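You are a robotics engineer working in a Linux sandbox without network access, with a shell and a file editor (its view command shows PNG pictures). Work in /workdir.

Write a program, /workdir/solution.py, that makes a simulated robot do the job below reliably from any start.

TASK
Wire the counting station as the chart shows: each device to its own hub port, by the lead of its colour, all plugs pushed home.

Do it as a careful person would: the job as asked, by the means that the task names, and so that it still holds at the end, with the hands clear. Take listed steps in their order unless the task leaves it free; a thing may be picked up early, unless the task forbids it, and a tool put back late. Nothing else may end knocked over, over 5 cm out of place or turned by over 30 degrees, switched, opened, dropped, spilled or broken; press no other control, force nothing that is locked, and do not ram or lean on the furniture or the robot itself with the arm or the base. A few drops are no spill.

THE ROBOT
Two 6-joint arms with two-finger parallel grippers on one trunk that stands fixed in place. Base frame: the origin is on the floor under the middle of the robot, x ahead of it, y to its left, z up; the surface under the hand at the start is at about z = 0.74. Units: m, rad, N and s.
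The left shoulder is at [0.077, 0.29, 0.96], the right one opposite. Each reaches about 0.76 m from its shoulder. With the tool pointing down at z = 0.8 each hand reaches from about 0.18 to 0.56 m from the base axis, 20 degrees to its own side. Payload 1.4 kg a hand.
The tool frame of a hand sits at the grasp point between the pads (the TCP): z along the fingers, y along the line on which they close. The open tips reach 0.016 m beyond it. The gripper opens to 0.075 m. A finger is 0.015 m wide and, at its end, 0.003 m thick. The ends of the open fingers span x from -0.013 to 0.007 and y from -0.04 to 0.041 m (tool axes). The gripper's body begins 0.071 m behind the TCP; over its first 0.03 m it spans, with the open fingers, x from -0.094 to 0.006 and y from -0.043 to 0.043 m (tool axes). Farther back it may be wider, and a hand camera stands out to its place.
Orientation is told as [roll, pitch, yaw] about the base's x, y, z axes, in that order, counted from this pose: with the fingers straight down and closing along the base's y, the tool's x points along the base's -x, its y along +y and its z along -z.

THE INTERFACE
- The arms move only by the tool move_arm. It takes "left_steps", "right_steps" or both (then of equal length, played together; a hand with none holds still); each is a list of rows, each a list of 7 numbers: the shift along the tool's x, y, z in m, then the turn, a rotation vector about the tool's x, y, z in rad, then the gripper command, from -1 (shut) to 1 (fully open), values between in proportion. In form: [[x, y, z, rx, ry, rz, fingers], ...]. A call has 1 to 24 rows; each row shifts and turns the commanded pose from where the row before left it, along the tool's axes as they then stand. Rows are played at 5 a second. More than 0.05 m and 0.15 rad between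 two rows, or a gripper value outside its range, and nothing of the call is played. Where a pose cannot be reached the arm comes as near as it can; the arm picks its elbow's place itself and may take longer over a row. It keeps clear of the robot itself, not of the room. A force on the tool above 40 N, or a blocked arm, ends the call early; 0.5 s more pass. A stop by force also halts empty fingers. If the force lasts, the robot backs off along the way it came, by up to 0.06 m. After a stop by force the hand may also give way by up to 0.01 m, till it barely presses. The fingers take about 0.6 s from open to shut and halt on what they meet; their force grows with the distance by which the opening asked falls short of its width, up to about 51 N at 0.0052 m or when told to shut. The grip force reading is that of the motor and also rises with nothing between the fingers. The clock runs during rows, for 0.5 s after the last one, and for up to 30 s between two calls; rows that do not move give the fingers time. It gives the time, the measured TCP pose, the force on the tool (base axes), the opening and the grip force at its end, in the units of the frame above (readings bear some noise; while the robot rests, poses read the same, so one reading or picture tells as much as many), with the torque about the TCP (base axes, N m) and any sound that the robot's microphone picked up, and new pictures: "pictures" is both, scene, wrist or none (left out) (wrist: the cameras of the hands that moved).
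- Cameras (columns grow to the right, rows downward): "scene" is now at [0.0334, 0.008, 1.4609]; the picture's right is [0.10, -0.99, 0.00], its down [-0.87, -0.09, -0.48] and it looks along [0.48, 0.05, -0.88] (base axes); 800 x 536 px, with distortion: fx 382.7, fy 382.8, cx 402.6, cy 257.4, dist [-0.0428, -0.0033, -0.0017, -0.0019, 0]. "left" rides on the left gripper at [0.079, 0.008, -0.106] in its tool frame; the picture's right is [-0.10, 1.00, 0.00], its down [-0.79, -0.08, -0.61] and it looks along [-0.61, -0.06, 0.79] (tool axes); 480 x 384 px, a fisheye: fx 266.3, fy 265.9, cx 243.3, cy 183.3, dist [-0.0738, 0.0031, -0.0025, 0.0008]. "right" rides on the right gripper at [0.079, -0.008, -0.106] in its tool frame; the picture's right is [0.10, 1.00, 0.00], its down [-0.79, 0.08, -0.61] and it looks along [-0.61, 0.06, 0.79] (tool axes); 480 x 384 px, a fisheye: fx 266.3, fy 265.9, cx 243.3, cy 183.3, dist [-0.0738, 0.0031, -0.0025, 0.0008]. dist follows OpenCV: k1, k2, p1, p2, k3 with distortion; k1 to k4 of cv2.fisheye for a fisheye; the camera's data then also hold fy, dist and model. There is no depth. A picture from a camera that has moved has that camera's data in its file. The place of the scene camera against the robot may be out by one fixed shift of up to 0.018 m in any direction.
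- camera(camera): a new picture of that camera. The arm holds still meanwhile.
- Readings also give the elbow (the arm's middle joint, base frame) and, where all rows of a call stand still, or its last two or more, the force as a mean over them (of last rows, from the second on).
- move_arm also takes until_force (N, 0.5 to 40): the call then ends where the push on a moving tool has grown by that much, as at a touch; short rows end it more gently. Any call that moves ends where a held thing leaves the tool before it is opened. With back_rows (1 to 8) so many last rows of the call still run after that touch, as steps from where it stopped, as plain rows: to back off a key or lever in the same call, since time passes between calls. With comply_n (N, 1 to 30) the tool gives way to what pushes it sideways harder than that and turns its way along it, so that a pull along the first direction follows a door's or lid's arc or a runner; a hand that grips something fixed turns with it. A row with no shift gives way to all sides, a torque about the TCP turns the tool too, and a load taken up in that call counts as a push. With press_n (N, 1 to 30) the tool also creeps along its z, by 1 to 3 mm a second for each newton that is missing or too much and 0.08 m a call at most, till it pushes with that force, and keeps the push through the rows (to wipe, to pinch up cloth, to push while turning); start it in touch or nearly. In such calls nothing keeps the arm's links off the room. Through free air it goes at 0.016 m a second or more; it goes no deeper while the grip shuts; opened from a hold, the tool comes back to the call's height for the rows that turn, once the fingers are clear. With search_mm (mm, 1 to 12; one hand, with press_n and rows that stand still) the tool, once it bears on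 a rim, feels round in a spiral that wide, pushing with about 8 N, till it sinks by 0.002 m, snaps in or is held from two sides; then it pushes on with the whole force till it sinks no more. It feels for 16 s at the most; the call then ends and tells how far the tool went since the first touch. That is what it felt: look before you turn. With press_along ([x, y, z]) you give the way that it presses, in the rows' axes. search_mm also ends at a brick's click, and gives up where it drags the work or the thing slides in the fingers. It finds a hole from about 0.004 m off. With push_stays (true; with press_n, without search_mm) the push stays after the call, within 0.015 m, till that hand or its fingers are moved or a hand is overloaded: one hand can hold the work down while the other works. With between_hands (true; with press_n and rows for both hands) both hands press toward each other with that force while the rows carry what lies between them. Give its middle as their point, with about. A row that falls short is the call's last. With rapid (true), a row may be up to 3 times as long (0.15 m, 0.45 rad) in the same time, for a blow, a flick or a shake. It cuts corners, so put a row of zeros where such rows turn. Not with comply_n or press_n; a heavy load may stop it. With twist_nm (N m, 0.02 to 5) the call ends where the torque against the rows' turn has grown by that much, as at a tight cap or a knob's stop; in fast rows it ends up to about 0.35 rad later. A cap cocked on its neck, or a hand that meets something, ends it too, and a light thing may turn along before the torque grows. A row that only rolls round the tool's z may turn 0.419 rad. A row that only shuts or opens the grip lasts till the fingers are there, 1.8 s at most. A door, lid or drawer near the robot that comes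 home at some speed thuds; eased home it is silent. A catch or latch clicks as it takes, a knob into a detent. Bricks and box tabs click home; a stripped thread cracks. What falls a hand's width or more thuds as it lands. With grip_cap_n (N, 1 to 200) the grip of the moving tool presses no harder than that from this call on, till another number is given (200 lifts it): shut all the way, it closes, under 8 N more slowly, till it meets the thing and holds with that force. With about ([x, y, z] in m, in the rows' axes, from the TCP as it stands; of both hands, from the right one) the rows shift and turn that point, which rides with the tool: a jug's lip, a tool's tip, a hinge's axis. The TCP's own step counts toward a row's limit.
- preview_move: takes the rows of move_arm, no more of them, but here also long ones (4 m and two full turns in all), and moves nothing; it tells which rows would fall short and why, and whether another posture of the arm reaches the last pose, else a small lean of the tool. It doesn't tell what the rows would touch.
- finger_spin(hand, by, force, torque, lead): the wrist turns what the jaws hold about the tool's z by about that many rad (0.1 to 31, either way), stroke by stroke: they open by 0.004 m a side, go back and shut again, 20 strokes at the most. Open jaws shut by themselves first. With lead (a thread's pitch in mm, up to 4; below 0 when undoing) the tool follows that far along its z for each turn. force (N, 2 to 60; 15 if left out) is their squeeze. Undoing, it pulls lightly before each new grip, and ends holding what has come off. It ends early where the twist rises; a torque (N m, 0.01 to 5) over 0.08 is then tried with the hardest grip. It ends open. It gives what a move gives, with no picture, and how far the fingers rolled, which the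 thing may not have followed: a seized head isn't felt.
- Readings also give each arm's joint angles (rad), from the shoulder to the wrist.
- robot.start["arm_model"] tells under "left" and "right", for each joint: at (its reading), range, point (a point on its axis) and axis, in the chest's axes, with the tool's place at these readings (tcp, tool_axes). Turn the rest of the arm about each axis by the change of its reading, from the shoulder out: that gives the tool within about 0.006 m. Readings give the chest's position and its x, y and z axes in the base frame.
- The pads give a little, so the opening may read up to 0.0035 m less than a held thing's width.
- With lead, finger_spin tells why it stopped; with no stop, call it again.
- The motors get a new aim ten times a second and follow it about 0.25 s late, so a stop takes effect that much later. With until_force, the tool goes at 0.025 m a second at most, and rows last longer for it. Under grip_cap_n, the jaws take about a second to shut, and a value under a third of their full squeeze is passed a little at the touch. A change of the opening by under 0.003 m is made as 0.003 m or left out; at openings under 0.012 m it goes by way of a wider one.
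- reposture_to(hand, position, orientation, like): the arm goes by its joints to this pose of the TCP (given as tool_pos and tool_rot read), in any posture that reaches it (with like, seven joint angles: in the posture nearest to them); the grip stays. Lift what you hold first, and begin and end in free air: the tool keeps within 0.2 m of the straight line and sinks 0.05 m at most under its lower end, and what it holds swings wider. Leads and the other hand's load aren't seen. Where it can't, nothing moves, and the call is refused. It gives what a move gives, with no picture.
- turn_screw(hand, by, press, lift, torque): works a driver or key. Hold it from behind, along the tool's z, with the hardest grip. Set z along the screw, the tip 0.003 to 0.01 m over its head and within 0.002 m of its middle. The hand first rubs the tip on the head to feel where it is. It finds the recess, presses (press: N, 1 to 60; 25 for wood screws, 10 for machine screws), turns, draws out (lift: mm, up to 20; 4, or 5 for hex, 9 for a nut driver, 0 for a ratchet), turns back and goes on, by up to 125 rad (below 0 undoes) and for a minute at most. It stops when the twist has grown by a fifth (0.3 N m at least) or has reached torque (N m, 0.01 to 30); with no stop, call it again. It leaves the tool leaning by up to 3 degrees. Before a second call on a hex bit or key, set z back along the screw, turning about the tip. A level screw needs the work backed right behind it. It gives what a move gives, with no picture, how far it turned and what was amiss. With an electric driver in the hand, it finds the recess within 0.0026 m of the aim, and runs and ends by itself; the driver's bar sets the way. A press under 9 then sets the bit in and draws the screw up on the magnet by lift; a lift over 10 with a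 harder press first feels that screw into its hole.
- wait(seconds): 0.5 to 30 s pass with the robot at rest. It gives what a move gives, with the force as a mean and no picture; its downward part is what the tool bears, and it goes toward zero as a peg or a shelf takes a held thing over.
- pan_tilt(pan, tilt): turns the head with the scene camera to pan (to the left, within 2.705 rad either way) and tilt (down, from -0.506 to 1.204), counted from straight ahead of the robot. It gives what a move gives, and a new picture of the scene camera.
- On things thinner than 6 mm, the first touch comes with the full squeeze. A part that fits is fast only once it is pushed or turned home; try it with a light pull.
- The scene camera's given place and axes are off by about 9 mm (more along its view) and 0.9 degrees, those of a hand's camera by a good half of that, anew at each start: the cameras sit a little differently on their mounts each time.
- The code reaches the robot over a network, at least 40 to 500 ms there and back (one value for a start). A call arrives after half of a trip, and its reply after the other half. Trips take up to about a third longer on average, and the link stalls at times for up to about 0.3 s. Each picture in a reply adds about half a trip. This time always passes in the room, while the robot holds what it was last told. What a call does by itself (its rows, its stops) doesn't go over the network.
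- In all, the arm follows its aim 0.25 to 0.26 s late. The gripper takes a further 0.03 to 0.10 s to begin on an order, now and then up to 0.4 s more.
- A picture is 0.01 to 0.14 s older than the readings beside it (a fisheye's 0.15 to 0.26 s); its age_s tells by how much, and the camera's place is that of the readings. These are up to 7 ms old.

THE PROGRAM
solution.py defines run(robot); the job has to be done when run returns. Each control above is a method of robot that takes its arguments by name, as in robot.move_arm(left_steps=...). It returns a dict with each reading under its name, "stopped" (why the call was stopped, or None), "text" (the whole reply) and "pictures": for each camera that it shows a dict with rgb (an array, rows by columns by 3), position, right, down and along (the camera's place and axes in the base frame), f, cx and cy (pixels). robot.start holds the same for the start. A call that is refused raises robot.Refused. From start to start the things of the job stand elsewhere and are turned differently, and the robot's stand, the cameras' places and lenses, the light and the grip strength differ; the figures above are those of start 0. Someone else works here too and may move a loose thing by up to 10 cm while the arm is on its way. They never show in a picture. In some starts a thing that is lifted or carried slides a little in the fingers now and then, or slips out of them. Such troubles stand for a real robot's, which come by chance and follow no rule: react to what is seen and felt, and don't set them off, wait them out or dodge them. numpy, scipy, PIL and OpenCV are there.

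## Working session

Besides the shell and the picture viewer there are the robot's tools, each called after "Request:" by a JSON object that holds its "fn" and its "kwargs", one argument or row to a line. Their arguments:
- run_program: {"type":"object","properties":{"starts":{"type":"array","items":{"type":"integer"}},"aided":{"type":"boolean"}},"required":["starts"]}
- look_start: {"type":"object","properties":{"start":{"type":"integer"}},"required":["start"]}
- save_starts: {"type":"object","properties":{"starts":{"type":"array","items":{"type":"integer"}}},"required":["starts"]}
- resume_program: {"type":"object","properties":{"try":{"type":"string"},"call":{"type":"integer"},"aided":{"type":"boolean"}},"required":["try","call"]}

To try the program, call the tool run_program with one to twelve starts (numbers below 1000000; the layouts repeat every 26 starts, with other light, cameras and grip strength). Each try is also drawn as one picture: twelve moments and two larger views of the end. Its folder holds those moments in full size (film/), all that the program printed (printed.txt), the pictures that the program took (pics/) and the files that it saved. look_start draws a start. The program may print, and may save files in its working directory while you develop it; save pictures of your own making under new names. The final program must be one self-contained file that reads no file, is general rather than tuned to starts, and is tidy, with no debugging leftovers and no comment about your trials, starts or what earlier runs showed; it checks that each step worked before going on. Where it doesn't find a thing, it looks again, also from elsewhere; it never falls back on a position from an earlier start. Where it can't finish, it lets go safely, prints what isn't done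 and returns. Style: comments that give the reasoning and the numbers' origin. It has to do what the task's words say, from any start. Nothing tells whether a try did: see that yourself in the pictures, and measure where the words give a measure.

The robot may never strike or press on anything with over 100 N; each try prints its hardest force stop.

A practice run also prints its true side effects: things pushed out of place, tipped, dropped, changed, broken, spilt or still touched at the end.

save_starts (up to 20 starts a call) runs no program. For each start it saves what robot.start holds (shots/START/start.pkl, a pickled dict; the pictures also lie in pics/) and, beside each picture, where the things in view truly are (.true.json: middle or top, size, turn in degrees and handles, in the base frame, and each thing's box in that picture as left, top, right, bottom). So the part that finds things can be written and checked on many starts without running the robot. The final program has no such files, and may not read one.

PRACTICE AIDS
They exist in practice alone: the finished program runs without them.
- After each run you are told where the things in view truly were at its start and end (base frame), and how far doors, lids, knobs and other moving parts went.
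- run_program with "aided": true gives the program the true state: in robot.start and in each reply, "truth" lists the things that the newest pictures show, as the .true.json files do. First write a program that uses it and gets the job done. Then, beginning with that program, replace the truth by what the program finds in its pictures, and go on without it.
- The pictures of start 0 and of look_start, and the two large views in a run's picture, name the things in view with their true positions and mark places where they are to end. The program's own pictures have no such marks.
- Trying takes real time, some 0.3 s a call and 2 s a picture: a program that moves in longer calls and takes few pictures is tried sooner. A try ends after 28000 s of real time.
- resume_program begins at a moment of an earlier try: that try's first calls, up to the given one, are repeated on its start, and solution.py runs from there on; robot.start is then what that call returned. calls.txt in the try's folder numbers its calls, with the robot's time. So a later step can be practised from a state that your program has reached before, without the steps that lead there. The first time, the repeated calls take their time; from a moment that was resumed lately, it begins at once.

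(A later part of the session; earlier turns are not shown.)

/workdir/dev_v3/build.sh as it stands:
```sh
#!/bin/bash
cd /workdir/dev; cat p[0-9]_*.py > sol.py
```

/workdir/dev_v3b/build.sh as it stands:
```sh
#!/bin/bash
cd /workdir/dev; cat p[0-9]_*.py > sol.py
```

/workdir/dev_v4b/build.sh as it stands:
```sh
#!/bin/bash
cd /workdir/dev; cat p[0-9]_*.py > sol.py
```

```bash
cd /workdir; cat dev/p3_plug.py
```

```text
# ---------------------------------------------------------------------------
# Plugs. A plug's frame lies in the middle of its body's front, which is flush
# with the device once it is home; x runs along the metal tip, z is up in the port.
# ---------------------------------------------------------------------------
BODY, CONE = 0.028, 0.009    # lengths of every plug's body and of the cone behind it
LYING_SPREAD = [0.004, 0.004, 0.001, 0.01, 0.03, 0.1]   # how far off a silhouette's match leaves a plug's pose


class Shape:
    """A rounded body with a metal tip before it and a cone for the cable behind it (sizes in mm)."""

    def __init__(self, width, height, corner, tip, tip_width, tip_height):
        self.width, self.height, self.tip = np.array([width, height, tip]) / 1000
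        self.round = width == height    # these have a round tip, though their body is a square bar
        self.diagonal, self.spin = np.hypot(self.width, self.height), 0.0
        angles = np.radians([a + 90 * quarter for quarter in range(4) for a in (0, 30, 60, 90)])
        ring = np.c_[np.cos(angles), np.sin(angles)]
        centres = np.repeat([[1, 1], [-1, 1], [-1, -1], [1, -1]], 4, 0) * [width / 2 - corner, height / 2 - corner]
        self.body = np.array([[x, *point] for bend in np.radians([0, 45, 90])
                              for x in (corner * (np.sin(bend) - 1), corner * (1 - np.sin(bend)) - 1000 * BODY)
                              for point in centres + ring * corner * np.cos(bend)]) / 1000
        self.cone = np.array([[x, *(point * radius)] for point in ring
                              for x, radius in ((-BODY, 0.004), (-BODY - CONE, 0.0026))])
        self.cable = np.array([[x, *(point * radius)] for point in ring
                               for x, radius in ((-BODY - CONE, 0.0023), (-BODY - CONE - 0.012, 0.005))])
        self.stub = np.array([[x, *(point * 0.0018)] for point in ring for x in (-BODY - CONE, -BODY - CONE - 0.014)])
        self.metal = np.array([[x, y * tip_width / 2, z * tip_height / 2]
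                               for x in (0, tip) for y in (1, -1) for z in (1, -1)]) / 1000
        self.middle = np.array([-BODY / 2, 0, 0])

    def extent(self, angle):
        """Its size across, in a direction that is rolled by this angle from its width."""
        return self.width * abs(np.cos(angle + self.spin)) + self.height * abs(np.sin(angle + self.spin))

    def spun(self, angle):
        """A round tip fits at any roll, so such a plug's frame stays level and only its outline is rolled."""
        shape = copy(self)
        shape.spin, shape.body = angle, self.body @ turn([angle - self.spin, 0, 0]).T
        return shape


SHAPES = {"flat": Shape(16.8, 9.4, 1.9, 9, 12, 4.5), "square": Shape(14.8, 11.9, 1.9, 13, 12, 8),
          "slim": Shape(12.7, 7.8, 1.6, 7, 8.3, 2.6), "barrel": Shape(10.7, 10.7, 3.5, 9, 5.5, 5.5),
          "jack": Shape(9.7, 9.7, 3.1, 14, 3.5, 3.5),
          "cable": Shape(12, 4, 2, 0, 0, 0)}    # a stretch of the 4 mm cable, as wide as its place is in doubt


def hull(pixels):
    """Indices of the convex outline of these pixels."""
    return cv2.convexHull(pixels.astype(np.float32), returnPoints=False)[:, 0]


def depth_inside(pixels, outline):
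    """How far inside the convex outline of a set of points each pixel is; below 0 outside."""
    corners = outline[hull(outline)]
    sides = unit(np.roll(corners, -1, 0) - corners)
    gaps = pixels[:, None] - corners
    return (sides[:, 0] * gaps[..., 1] - sides[:, 1] * gaps[..., 0]).min(1)


def paint(canvas, pixels, value=1.0):
    cv2.fillConvexPoly(canvas, np.round(pixels[hull(pixels)] * 16).astype(np.int32), value, cv2.LINE_8, 4)


class Plug:
    def __init__(self, colour, kind, frame, shape=None):
        self.colour, self.kind, self.frame = colour, kind, frame
        self.shape = shape or SHAPES[kind]
        self.fill = self.score = 0.0    # share and area (mm2) of its silhouette that showed its colour
        self.match = self.support = 0.0     # share and number of its outline's points that the last picture bore out

    @property
    def middle(self):
        return apply(self.frame, self.shape.middle)

    @property
    def roll(self):
        """How far it is rolled about its length."""
        return 0.0 if self.shape.round else np.arctan2(self.frame[2, 1], self.frame[2, 2])

    @property
    def footprint(self):
        """The outline of its body and cone on the table, in mm."""
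        points = 1000 * apply(self.frame, np.r_[self.shape.body, self.shape.cone])[:, :2]
        return points[hull(points)].astype(np.float32)

    def silhouette(self, view, margin):
        canvas = np.zeros(view.value.shape, np.float32)
        for part in (self.shape.body, self.shape.cone, self.shape.stub):
            paint(canvas, view.project(apply(self.frame, part)))
        return cv2.dilate(canvas, np.ones((2 * margin + 1,) * 2))

    def coloured(self, view):
        """The share of its silhouette that shows its colour."""
        silhouette = self.silhouette(view, 0)
        return (silhouette * view.masks[self.colour]).sum() / (silhouette.sum() + 1)

    def outline(self, view):
        """Points of the plug's frame on its coloured outline, with their pixels and outward normals."""
        shape = self.shape
        body, cone, cable, metal = (view.project(apply(self.frame, part))
                                    for part in (shape.body, shape.cone, shape.cable, shape.metal))
        from_front = apply(inverse(self.frame), view.pose[:3, 3])[0] > 0
        found = []
        for part, pixels, covers in ((shape.body, body, [cone, cable] + [metal] * bool(from_front)),
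                                     (shape.cone, cone, [body, cable])):
            order = hull(pixels)
            order = np.r_[order, order[0]]
            sides = np.diff(pixels[order], axis=0)
            run = np.r_[0, np.cumsum(np.linalg.norm(sides, axis=1))]
            stations = np.arange(0.5, run[-1], 1.5)
            points = np.stack([np.interp(stations, run, column) for column in part[order].T], 1)
            at = view.project(apply(self.frame, points))
            normals = unit(sides[np.searchsorted(run, stations) - 1])[:, ::-1] * [1, -1]
            free = np.all([depth_inside(at, cover) < -1.2 for cover in covers], axis=0)
            found.append((points[free], at[free], normals[free]))
        return [np.concatenate(columns) for columns in zip(*found)]

    def moved(self, frame):
        return Plug(self.colour, self.kind, frame, self.shape)

    def fit(self, view, spread, reaches=(5, 3, 2, 2), pivot=None, hidden=None):
        """Refine the pose on the colour's edges; spread is its doubt, as a twist of the pivot's frame."""
        expected = pose(euler(0, 0, heading(self.frame)), self.middle) if pivot is None else pivot
        centre, prior = inverse(self.frame) @ expected, np.diag(np.asarray(spread, float) ** -2)
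        for reach in reaches:
            points, pixels, normals = self.outline(view)
            shown = np.ones(len(pixels), bool) if hidden is None else sample(hidden, pixels) < 0.5
            found = view.edges(self.colour, pixels, normals, reach)
            good = np.isfinite(found) & shown
            if good.sum() < 8:
                self.match = self.support = 0.0
                return self
            points, normals = apply(inverse(centre), points[good]), normals[good]
            targets = pixels[good] + found[good, None] * normals
            for _ in range(2):
                now = self.frame @ centre
                jacobian, miss = slopes(lambda twist: (
                    (view.project(apply(now @ twist_pose(twist), points)) - targets) * normals).sum(1), TWIST_STEPS)
                weight = 1 / (1 + (miss / (0.3 * reach)) ** 2) / 0.7 ** 2
                step = -np.linalg.solve(jacobian.T @ (weight[:, None] * jacobian) + prior,
                                        jacobian.T @ (weight * miss) + prior @ pose_twist(inverse(expected) @ now))
                self.frame = now @ twist_pose(step) @ inverse(centre)
        self.support = np.exp(-((miss + jacobian @ step) / 0.9) ** 2).sum()
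        self.match = self.support / shown.sum()
        if self.frame[2, 2] < 0:    # every plug here also fits upside down, so its upper side counts as its top
            self.frame = self.frame @ pose(turn([np.pi, 0, 0]))
        return self

    def fit_lying(self, view, doubt, hidden=None):
        """The best fit near this plug's place, whose doubt is one length, or one along the plug and one across it.

        Its springy cable may hold its back up or keep it rolled.
        """
        spread = [*np.broadcast_to(doubt, 2), 0.001, 0.01 if self.shape.round else 0.12, 0.08, 0.08]

        def trial(roll, angle=0.0, lift=0.0):
            level = lying(self.colour, self.kind, self.middle, heading(self.frame), roll)
            nose = pose(euler(0, 0, heading(level.frame)), level.frame[:3, 3] * [1, 1, 0])
            return (level.moved(nose @ pose(turn([0, angle, 0]), [0, 0, lift]) @ inverse(nose) @ level.frame)
                    .fit(view, spread, pivot=nose @ shift(0, 0, lift), hidden=hidden))

        def best(fits):
            return max(fits, key=lambda plug: plug.match - 25 * plug.middle[2])     # in doubt, it lies low

        rolled = best(map(trial, (0, 0.3, -0.3, 0.7, -0.7, 1.15, -1.15, np.pi / 2)[:5 if self.shape.round else 8]))
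        return best([rolled] + [trial(roll, *pitched) for roll in {0, rolled.roll + rolled.shape.spin}
                                for pitched in ((0.14, 0), (0.28, 0), (0.42, 0.002), (-0.14, 0.004))])

    def found_again(self, view, hidden=None):
        """As fit_lying, for a plug whose place is known to half a centimetre only."""
        plug = self.fit_lying(view, 0.004, hidden)
        if plug.match > 0.75:
            return plug
        return max((self.moved(shift(x, y, 0) @ self.frame).fit_lying(view, 0.003, hidden)
                    for x, y in product((-0.005, 0, 0.005), repeat=2)), key=lambda plug: plug.match)


class Pair(Plug):
    """A lead's two plugs side by side. A hand can take them as one, so that no end is left to swing about."""

    def __init__(self, plugs):
        axes = euler(0, 0, heading(plugs[0].frame + plugs[1].frame))
        (x0, y0, _), (x1, y1, _) = (plug.middle @ axes for plug in plugs)
        sides = [y + side * plug.shape.extent(plug.roll) / 2 for y, plug in zip((y0, y1), plugs) for side in (1, -1)]
        frame = pose(axes, axes @ [(x0 + x1 + BODY) / 2, (min(sides) + max(sides)) / 2, 0.005])
        super().__init__(plugs[0].colour, "pair", frame, Shape(1000 * np.ptp(sides), 10, 2, 0, 0, 0))
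        self.plugs, self.gap = plugs, np.ptp(sorted(sides)[1:3])
        self.match = min(plug.match for plug in plugs)
        # The fingers must pass on both sides, and then have both bodies between their pads.
        self.tidy = (self.shape.width < OPEN_WIDTH - 0.006 and abs(x0 - x1) < 0.014
                     and abs(wrap(heading(plugs[0].frame) - heading(plugs[1].frame))) < 0.8)

    def coloured(self, view):
        return min(plug.coloured(view) for plug in self.plugs)

    def covers(self, view, hidden):
        """For each plug, what hides its outline: its mate, where the two are close."""
        return [np.maximum(hidden, mate.silhouette(view, 1) * (self.gap < 0.006)) for mate in self.plugs[::-1]]

    def fit_lying(self, view, doubt, hidden=0):
        return Pair([plug.fit_lying(view, doubt, cover) for plug, cover in zip(self.plugs, self.covers(view, hidden))])

    def found_again(self, view, hidden=0):
        return Pair([plug.found_again(view, cover) for plug, cover in zip(self.plugs, self.covers(view, hidden))])

    def squeezed(self, frame):
        """The pair as it lies once the fingers have pushed it together at this frame."""
        left, right = sorted(self.plugs, key=lambda plug: -plug.middle @ self.frame[:3, 1])
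        return side_by_side(self.colour, (left.kind, right.kind), apply(frame, self.shape.middle), heading(frame))


def lying(colour, kind, middle, yaw, roll=0.0):
    shape = SHAPES[kind]
    spin = roll * shape.round
    frame = pose(euler(roll - spin, 0, yaw), [middle[0], middle[1], shape.extent(np.pi / 2 - roll) / 2])
    return Plug(colour, kind, frame @ shift(*-shape.middle), shape.spun(spin))


def side_by_side(colour, kinds, middle, yaw):
    """Two plugs, from the left, as they lie when a hand has let go of them: their cables spring them 2 mm apart."""
    offsets = SHAPES[kinds[1]].width / 2 + 0.001, -SHAPES[kinds[0]].width / 2 - 0.001
    left = euler(0, 0, yaw)[:, 1]
    return Pair([lying(colour, kind, middle + left * offset, yaw) for kind, offset in zip(kinds, offsets)])


def cable_behind(view, plug):
    """Places and headings along the first 7 cm of a lying plug's cable, as far as its colour can be followed."""
    mask = cv2.GaussianBlur(view.masks[plug.colour], (0, 0), 1)
    place, yaw = apply(plug.frame, [-BODY - CONE, 0, 0]), heading(plug.frame)
    for _ in range(12):
        yaws = yaw + np.linspace(-0.9, 0.9, 19)
        ways = place - np.multiply.outer([0.003, 0.006, 0.009], np.c_[np.cos(yaws), np.sin(yaws), 0 * yaws])
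        shown = sample(mask, view.project(ways)).mean(0)
        if shown.max() < 0.4:
            return
        place, yaw = ways[1, shown.argmax()], yaws[shown.argmax()]
        yield place, yaw


def device_mask(view):
    """The pixels that show devices above a lying plug's height: their labels have the plugs' colours."""
    rows, columns = view.value.shape
    rays = view.rays(np.stack(np.meshgrid(np.arange(0.5, columns, 2), np.arange(0.5, rows, 2)), -1))
    hit = np.zeros(len(rays), bool)
    for x0, x1, y0, y1, z0, z1, _ in DEVICES:
        a, b = ((corner - view.pose[:3, 3]) / rays for corner in ([x0, y0, max(z0, 0.012)], [x1, y1, z1]))
        hit |= np.maximum(np.minimum(a, b).max(1), 0) < np.maximum(a, b).min(1)
    return cv2.resize(hit.reshape(rows // 2, -1).astype(np.float32), (columns, rows))


def search(view, colour, kinds, hidden, area):
    """Every reading of what may be a plug of this colour in an area (x from, x to, y from, y to)."""
    # Its colour speaks for a plug, grey against it; what is hidden or shows another lead says nothing.
    signed = (view.masks[colour] + sum(view.masks.values()) - 1).clip(max=1) * (1 - hidden)
    # Seen from above in 2 mm cells, a plug is a spot that is thicker than the 4 mm cable.
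    grid = np.stack(np.meshgrid(np.arange(area[0], area[1], 0.002), np.arange(area[2], area[3], 0.002), [0.005]), -1)
    grid = grid[:, :, 0]
    thickness = cv2.GaussianBlur(sample(np.maximum(signed, 0), view.project(grid)), (0, 0), 2.2)
    found = []
    for _ in range(6):
        peak = np.unravel_index(thickness.argmax(), thickness.shape)
        if thickness[peak] < 0.5:
            break
        thickness[np.linalg.norm(grid - grid[peak], axis=2) < 0.016] = 0
        found += match_at(view, signed, colour, kinds, grid[peak])
    return [plug for plug in found if plug.fill > 0.5 and plug.match > 0.4 and plug.middle[0] > area[0]]


def share_out(readings, kinds):
    """One plug of each kind, each in a place of its own, such that they explain the most."""
    def worth(plugs):
        plugs = [plug for plug in plugs if plug]
        shared = cv2.intersectConvexConvex(*(plug.footprint for plug in plugs))[0] if len(plugs) == 2 else 0
        return sum(plug.score for plug in plugs) - 3 * shared

    choices = product(*[[None] + [plug for plug in readings if plug.kind == kind] for kind in kinds])
    return dict(zip(kinds, max(choices, key=worth)))


def match_at(view, signed, colour, kinds, spot):
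    """For each kind and way of lying, the plug near the spot whose silhouette covers the most colour."""
    centre = view.project(spot)
    scale = np.linalg.norm(view.project(spot + 0.001 * view.pose[:3, 0]) - centre)      # px for a mm
    zoom, half, slack = 1.5 / scale, 68, 15     # work at 1.5 px for a mm
    patch = cv2.warpAffine(signed, np.c_[zoom * np.eye(2), half + slack - zoom * centre], (2 * (half + slack) + 1,) * 2)

    def laid(way, middle, yaw):
        if way[1] in SHAPES:
            return side_by_side(colour, way, middle, yaw).plugs
        return [lying(colour, way[0], middle, yaw, way[1])]

    def trial(way, middle, yaw):
        plugs = laid(way, middle, yaw)
        level = plugs[0].middle[2]
        origin = view.project([*middle[:2], level])
        canvas = np.zeros((2 * half + 1,) * 2, np.float32)
        for plug in plugs:
            # The cone and the first of the cable tell the back from the front.
            for part, weight in ((plug.shape.stub, 0.6), (plug.shape.cone, 1), (plug.shape.body, 1)):
                paint(canvas, (view.project(apply(plug.frame, part)) - origin) * zoom + half, weight)
        _, covered, _, at = cv2.minMaxLoc(cv2.matchTemplate(patch, canvas, cv2.TM_CCORR))
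        return covered, covered / canvas.sum(), view.on_level(centre + (np.array(at) - slack) / zoom, level)[0], yaw

    # One plug lies flat or on edge; or the two lie side by side and look like one spot.
    ways = [(kind, roll) for kind in kinds for roll in (0, np.pi / 2)[:2 - SHAPES[kind].round]]
    found = []
    for way in ways + list(permutations(kinds, 2)):
        rough = max((trial(way, spot, yaw) for yaw in np.radians(np.arange(0, 360, 15))), key=lambda result: result[0])
        for back in (0, np.pi):
            covered, fill, middle, yaw = max((trial(way, rough[2], rough[3] + back + change)
                                              for change in (-0.12, 0, 0.12)), key=lambda result: result[0])
            plugs = laid(way, middle, yaw)
            if len(plugs) == 2 and fill < 0.65:
                continue
            for plug, cover in zip(plugs, Pair(plugs).covers(view, 0) if len(plugs) == 2 else [None]):
                share = plug.shape.width / sum(other.shape.width for other in plugs)
                plug.fit(view, LYING_SPREAD, (3, 2, 2), hidden=cover)
                # Standing on edge is the rarer way to lie, so it has to be clearly better.
                worth = (0.6 + 0.4 * plug.match) * (1 - 0.06 * (abs(plug.roll) > 1))
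                plug.fill, plug.score = fill, share * covered / 1.5 ** 2 * worth
                found.append(plug)
    return found
```

```bash
cd /workdir; cat dev/p4_hold.py
```

```text
# ---------------------------------------------------------------------------
# Taking a plug, carrying it and pushing it home
# ---------------------------------------------------------------------------
FINGER_ROOM = 0.013     # opening beyond a plug's width: more than the aim's error, less than a neighbour's gap
PAD_GIVE = 0.001        # by this much the opening reads less than a held plug's width
HELD_AT = -0.0175       # the pads then lie wholly on the body, yet stay off the device when the plug is home
MOST_ROLL = 0.4         # rolled any more, the hand's upper finger would close above a lying plug
LEAN_STEP = 0.006       # so much higher may one finger end than the other: under the thinnest plug's 7.8 mm
ON_EDGE = 0.95          # a plug that is rolled further than this is taken by its broad faces
TRAIL_Z = 0.085         # over the plugs that are home, yet so low that a cable cannot fall on a device
LANE_X = -0.095         # from here back, the hand passes all devices at that height
PUSHES = (12, 19, 25, 30)       # N; plugs need 6 to 24 N by their kind, and get little more than it takes
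ROCKING = [(0.04, 0), (0, 0.04), (-0.04, 0), (0, -0.04)]    # pitch and yaw, rad: about the play of a tip in its port
HOME_GAP = 0.0018       # a plug that is home is flush; one that waits at its catch stands out by 3 mm


def port_frame(port):
    return shift(0, PORTS[port][1], PORT_Z)


def surroundings(view, port, colour):
    """The pixels where a plug at this port has no outline: its label, and the plugs and cables beside it."""
    canvas = np.zeros(view.value.shape, np.float32)
    corners = np.array(list(product([0], (-0.5, 0.5), (-0.5, 0.5)))) * [0, *LABEL_SIZE]
    paint(canvas, view.project(corners + [0, PORTS[port][1], LABEL_Z]))
    return np.max([canvas] + [mask for other, mask in view.masks.items() if other != colour], axis=0)


def widened(mask, pixels=2):
    return cv2.dilate(mask, np.ones((2 * pixels + 1,) * 2))


class Grasp(namedtuple("Grasp", "arm pitch reverse lean", defaults=(False, 0))):
    """A way to take a plug by its sides. Only a hand that is pitched back over the cable can plug it in.

    A hand that leans to a side (+1 or -1) gets past a device; one finger then ends higher, but still beside the plug.
    """

    def roll(self, plug):
        """Pads are too rough to set a rolled plug straight, so the hand rolls with it."""
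        roll = plug.roll - np.copysign(np.pi / 2, plug.roll) * (abs(plug.roll) > ON_EDGE)
        return np.clip(roll, -MOST_ROLL, MOST_ROLL) if abs(roll) > 0.07 else 0

    def opening(self, plug):
        return min(plug.shape.extent(plug.roll - self.roll(plug)) + FINGER_ROOM, OPEN_WIDTH)

    def tool(self, plug):
        """The tool's pose, with the fingers' ends 1 mm over the level of the plug's underside."""
        roll = self.roll(plug) + self.lean * LEAN_STEP / self.opening(plug)
        axes = euler(roll, tilt(plug.frame), heading(plug.frame)) @ hand_axes(0, self.pitch, np.pi * self.reverse)
        end = apply(plug.frame, [-0.010 if self.reverse else -0.016 if plug.kind == "pair" else HELD_AT, 0, 0])
        underside = 0 if end[2] < 0.02 else end[2] - plug.shape.height / 2
        end[2] = underside + 0.001 + abs(np.sin(roll)) * self.opening(plug) / 2
        return pose(axes, end - axes @ FINGER_END)

    def carried(self, plug, frame):
        """The tool's pose once it has carried the plug to this one."""
        return frame @ inverse(plug.frame) @ self.tool(plug)

    def fits(self, plug, boxes, room=0.005, carried_to=None):
        """Whether the hand has room and reach at the plug, or with the plug once that is carried to a pose."""
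        tool = self.tool(plug) if carried_to is None else self.carried(plug, carried_to)
        return (self.arm.clearance(tool, self.opening(plug), boxes) > room
                and self.arm.reaches(tool, shift(0, 0, 0.05) @ tool))


class Hold:
    """A plug that a hand closes on."""

    def __init__(self, grasp, plug):
        self.arm, self.plug, self.grasp = grasp.arm, plug, grasp
        self.held = None        # the plug's frame in the tool's
        self.aim = np.zeros(3)  # what friction and sag take from a move at the port, added to the next one
        self.model = None       # the arm as it was known just before the port; pecks are all reckoned by that one
        self.run_up = None      # joint turns from there to where a peck starts
        self.port = self.witness = None     # where it is being plugged in, and the other arm, which watches that

    def tool(self, frame):
        return frame @ inverse(self.held)

    def check(self):
        if self.arm.width < 0.004:
            raise Trouble("the plug slipped out")

    # -- taking and laying down ---------------------------------------------
    def poise(self, goal):
        """Bring the open fingers to just above a plug's height over this pose."""
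        self.arm.opening = self.grasp.opening(self.plug)
        self.arm.move(shift(0, 0, 0.014) @ goal, speed=0.1)
        self.arm.settle(shift(0, 0, 0.014) @ goal, 0.002, 2)

    def take(self):
        """From a hover to fingers shut on a lying plug. Each look corrects what the last move missed."""
        arm = self.arm
        goal = self.grasp.tool(self.plug)
        for _ in range(4):
            self.poise(goal)
            if arm.pose[2, 3] - goal[2, 3] > 0.02:
                raise Trouble("something holds the hand up")
            # Aimed 2 mm too deep, the fingers' ends surely come down on the table.
            view = arm.look(arm.nudge(0, 0, -0.016, 0.04, picture=True))
            # From low down, only its size tells a plug's distance, and its glow falsifies that: keep the hover's.
            grazing = self.grasp.pitch < -0.45 and view.marks >= LEAST_MARKS
            doubt = (0.0003 if grazing else 0.0025, 0.0025)
            seen = self.plug.fit_lying(view, doubt, widened(arm.finger_mask(view), 1))
            if seen.match > 0.45:
                self.plug = seen
            elif self.plug.coloured(view) < 0.15:   # shade or sheen may spoil its outline, but leave some of its colour
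                raise Trouble("the plug is not between the fingers")
            goal = self.grasp.tool(self.plug)
            miss = euler(0, 0, -heading(self.plug.frame)) @ (apply(arm.pose, FINGER_END) - apply(goal, FINGER_END))
            askew = euler(0, 0, -heading(self.plug.frame)) @ rotvec(arm.pose[:3, :3] @ goal[:3, :3].T)
            if abs(miss[0]) < 0.003 and abs(miss[1]) < 0.006 and miss[2] < 0.0035 and abs(askew[0]) < 0.1:
                return self.close()
            if miss[2] > 0.012:     # higher than a finger that has landed on a plug
                break
            arm.nudge(0, 0, 0.035, 0.08)
        raise Trouble("the fingers do not come down beside the plug")

    def take_in_port(self):
        """The same for a plug that sticks in its port. No table stops the fingers there, so they go well past it."""
        goal = shift(0, 0, -0.003) @ self.grasp.tool(self.plug)
        self.poise(goal)
        self.arm.nudge(0, 0, -0.014, 0.04)
        self.arm.settle(goal, 0.001, 3)
        self.close()

    def close(self):
        """Closing pads centre the plug and turn its length along them."""
        arm, held = self.arm, inverse(self.arm.pose) @ self.plug.frame
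        arm.squeeze = LIGHT_GRIP
        arm.grip(0, rest=6)
        self.check()
        if self.plug.kind != "pair":    # squeezed hard, two plugs would ride up on each other
            if arm.width > self.plug.shape.diagonal + 0.001:
                raise Trouble("the fingers hold more than the plug")
            arm.squeeze = FIRM_GRIP
            arm.grip(0, rest=2)
        shape = self.plug.shape
        if shape.round:     # the opening tells how far its square body is rolled between the pads
            spin = np.arcsin(min(1, (arm.width + PAD_GIVE) / shape.diagonal)) - np.pi / 4
            self.plug.shape = shape.spun(np.copysign(max(0, spin), shape.spin))
        along = unit(held[:3, 0] * [1, 0, 1])
        across = [0, np.sign(held[1, 1]), 0] if self.flush else unit(np.cross(held[:3, 2], along))
        axes = np.c_[along, across, np.cross(along, across)]
        self.held = pose(axes, apply(held, shape.middle) * [1, 0, 1]) @ shift(*-shape.middle)

    @property
    def flush(self):
        """Whether the opening is the plug's width. Held by its corners, or with a cable, it is wider."""
        return -0.0012 < self.arm.width + PAD_GIVE - self.plug.shape.extent(0) < 0.0009

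    def drag(self, x, y):
        """From a hover, pinch a cable on the table and draw it along this far."""
        arm = self.arm
        self.poise(self.grasp.tool(self.plug))
        arm.touch_down()
        arm.squeeze = LIGHT_GRIP
        arm.grip(0, rest=6)
        arm.nudge(0, 0, 0.008, 0.03)
        arm.nudge(x, y, 0, 0.05)
        self.let_go()

    def carry(self, goal, height, lane=True, run_in=(0, 0, 0)):
        """Take the tool up to a height, across (if asked, first back from the devices) and down to this pose."""
        arm = self.arm
        arm.local = np.eye(4)
        up = arm.highest(arm.pose, height)
        out = shift(min(0, LANE_X - up[0, 3]), 0, 0) @ up
        over = arm.highest(shift(*-np.array(run_in)) @ goal, height)
        arm.move(up, *[out][:lane and arm.reaches(out, margin=0.04)],
                 over if arm.reaches(over, margin=0.04) else arm.highest(goal, height), speed=0.12)
        self.check()
        arm.move(goal, speed=0.1)
        self.check()

    def lay(self):
        """Down until a finger's end is on the table, and let go."""
        arm = self.arm
        arm.touch_down()
        if self.plug.kind != "pair" or arm.width < 0.022:
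            return self.let_go()
        pair = self.plug.squeezed(arm.pose @ self.held)
        arm.grip(arm.width + FINGER_ROOM, rest=2)
        view = arm.look(arm.nudge(0, 0, 0.035, 0.08, picture=True))
        seen = pair.fit_lying(view, 0.003, arm.finger_mask(view))
        self.part(seen if seen.match > 0.6 and seen.tidy else pair)

    def let_go(self):
        self.arm.grip(min(self.arm.width + FINGER_ROOM, OPEN_WIDTH), rest=2, may_stop=True)
        self.arm.nudge(0, 0, 0.035, 0.06)

    def part(self, pair):
        """Friction keeps two laid plugs together. Shut fingers go down between their cables and open a gap."""
        arm = self.arm
        between = np.mean([apply(plug.frame, [-BODY - CONE - 0.004, 0, 0]) for plug in pair.plugs], axis=0)
        above = shift(*([*between[:2], 0.014] - apply(arm.pose, FINGER_END))) @ arm.pose
        arm.opening, arm.squeeze = 0, FIRM_GRIP
        arm.move(shift(0, 0, 0.015) @ above, above, speed=0.06, rest=1)
        arm.settle(above, 0.0015, 3)
        arm.touch_down()
        arm.opening = 0.013
        arm.nudge(0, 0, 0.003, 0.008)   # this takes the weight off the fingers, which would dig in as they slide
        # Pushed at the back only, the plugs would just turn their noses together; so on between the bodies.
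        arm.nudge(*0.026 * pair.frame[:2, 0], 0.002, 0.04)
        self.let_go()

    # -- plugging in --------------------------------------------------------
    def measure(self, reply):
        """Where the plug is now. The own camera places the hand; the other sees from the side how the plug has slid.

        Returns where the hand alone has brought the tip, without that slide.
        """
        def covered(view):
            return np.maximum(self.plug.silhouette(view, 5), widened(self.arm.finger_mask(view)))

        self.check()
        self.plug.frame = self.arm.pose @ self.held
        self.arm.look(reply, lambda view: self.plug.silhouette(view, 5), learn=self.tip[0] < -0.002)
        self.plug.frame = self.arm.pose @ self.held
        brought = self.tip
        view = self.witness.look(hidden=covered)
        hidden = widened(np.maximum(self.arm.finger_mask(view), surroundings(view, self.port, self.plug.colour)), 1)
        # At the port the plug's front merges with the label, so how far it sticks out can only be seen before that.
        clear = brought[0] < -0.002
        along, across, tipped = (0.002, 0.002, 0.08) if clear else (0.0003, 0.001, 0.04)

        def trial(x, z, angle):
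            pads = self.plug.frame @ shift(HELD_AT, 0, 0) @ pose(turn([0, angle, 0]), [x, 0, z])
            return (self.plug.moved(pads @ shift(-HELD_AT, 0, 0))
                    .fit(view, [along, 0.0001, across, 0.002, tipped, 0.002], (3, 2, 2), pads, hidden))

        plug = trial(0, 0, 0)
        # In deep shadow there is little outline to fit; the plug then counts as held more or less as before.
        trust = np.clip((plug.match - 0.45) / 0.35, 0, 1)
        if plug.match < 0.7:
            slides = product((0, -0.005, 0.005) if brought[0] < -0.01 else (0,), (0, -0.004, 0.004), (0, -0.25, 0.25))
            slid = max((trial(*slide) for slide in slides), key=lambda other: other.support)
            if slid.match > 0.6 and slid.support > 1.1 * plug.support + 2:
                plug, trust = slid, 1
        plug.frame = self.plug.frame @ twist_pose(trust * pose_twist(inverse(self.plug.frame) @ plug.frame))
        self.plug, self.held = plug, inverse(self.arm.pose) @ plug.frame
        return brought

    @property
    def tip(self):
        """The end of the plug's tip, counted from the middle of the port's mouth."""
        return apply(inverse(port_frame(self.port)) @ self.plug.frame, [self.plug.shape.tip, 0, 0])

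    def joints(self, x, y=0.0, z=0.0, force=0.0, lean=(0, 0)):
        """The joint commands that bring the tip to this place, along the port or leaning from it, and push."""
        tip = shift(self.plug.shape.tip, 0, 0)
        goal = port_frame(self.port) @ pose(euler(0, *lean), self.aim + [x, y, z]) @ inverse(tip)
        joints = self.model.joints_for(self.tool(goal))
        return joints + self.model.wind_up(joints, (self.held @ tip)[:3, 3], [force, 0, 0])

    def go(self, way, speeds, picture=True):
        arm = self.arm
        rows = arm.rows_to([arm.chain(joints)[0] for joints in way], speeds)
        return arm.play(rows + [np.zeros(6)], picture, may_stop=True)

    def peck(self, y, z):
        """Draw back, come in slowly and press with some 9 N, which takes a tip that is in the mouth a little way in."""
        near = self.joints(-0.003, y, z)
        miss = self.measure(self.go([self.joints(-0.01, y, z), near + self.run_up, near + self.run_up, near,
                                     self.joints(0.004, y, z, 1), self.joints(0.004, y, z, 6)],
                                    [0.09, 0.06, 0.06, 0.025, 0.015, 0.05]))[1:] - [y, z]
        # A tip that misses the mouth skids some 2 mm further off as it is pressed, so only a part is made up for.
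        self.aim[1:] -= np.sign(miss) * np.clip(np.abs(miss) - 0.0024, 0.4 * np.abs(miss), 0.003)

    @property
    def snapped(self):
        return "snap" in " ".join(self.arm.sounds)

    def entered(self, depth):
        """Whether the tip is in the mouth: seen that deep, or so well centred that rather its depth is misread."""
        off = np.linalg.norm(self.tip[1:])
        return off < 0.0025 and self.tip[0] > (depth if off > 0.0008 else -0.001)

    def push(self):
        """Push ever harder until the plug snaps in, which tells that it is home. False on the rim or if it binds."""
        for force in PUSHES:
            if self.snapped:
                break
            depth = self.tip[0]
            # Rocking frees a tip that binds, and the joints too, whose friction would keep back some 5 N of the push.
            leans = [(0, 0), *(ROCKING if force > 20 else []), (0, 0)]
            way = [self.joints(depth + 0.002, force=force, lean=lean) for lean in leans]
            reply = self.go(way + [self.joints(depth, force=3)], 0.07)
            if not self.snapped:
                self.measure(reply)
                if not self.entered(min(0.0022, depth + 0.0003)):    # on the rim it gets no further, or skids off
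                    break
        return self.snapped

    def insert(self, port, witness):
        """Find the port by pecks, each aimed by pictures of the last, and push the plug home."""
        arm, self.port, self.witness = self.arm, port, witness
        arm.sounds.clear()
        self.measure(None)
        # If every joint comes in from the same side each time, its friction leaves the same error each time.
        self.model = arm
        near = self.joints(-0.003)
        turns = self.joints(-0.018) - near
        self.run_up = np.copysign(np.maximum(np.abs(turns), FRICTION_SPAN), turns)
        if self.tip[0] < -0.002:
            self.measure(self.go([near + self.run_up] * 2 + [near], [0.06, 0.06, 0.025]))
        tip = apply(self.held, [self.plug.shape.tip, 0, 0])
        self.model, self.aim[1:] = copy(arm), (apply(arm.base @ arm.command, tip) - apply(arm.base @ arm.read, tip))[1:]
        # The mouth catches a tip within about 1 mm. Each miss makes the port less likely to be just there.
        spots = np.array(list(product(np.arange(-6, 7), repeat=2))) * 0.0005
        odds = (1 + ((spots / 0.001) ** 2).sum(1)) ** -2
        faults = 0
        for count in range(16):
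            # A tip that seems to be on the rim is pushed now and then too, since its depth may be misread.
            if (self.snapped or self.entered(0.0008 if count % 4 < 3 else -0.002)) and self.push():
                # Slack first: joints that are still wound up would jerk the opening fingers into the device.
                self.go([self.joints(self.plug.shape.tip)], 0.05, picture=False)
                return self.let_go()
            if count:
                odds *= 1 - 0.7 * np.exp(-((spots - self.tip[1:]) ** 2).sum(1) / 0.001 ** 2)
                faults += abs(self.tip[0]) > 0.004
                if arm.clearance(self.tool(port_frame(port)), arm.width, DEVICES) < 0.001:
                    raise Trouble("the plug has tipped in the fingers, which now reach the device before it is home")
            if faults == 3:
                raise Trouble("the plug binds, or something is in its way")
            self.peck(*spots[odds.argmax()])
        raise Trouble("the tip does not find the port")
```

```bash
cd /workdir; bash dev/build.sh; cp dev/sol.py solution.py; cp dev/sol.py tmp/final_057.py; python3 -m pyflakes solution.py 2>&1 | head; python3 -c "import solution"; awk 'length>120' solution.py
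```

```text
python3.13: No module named pyflakes
```

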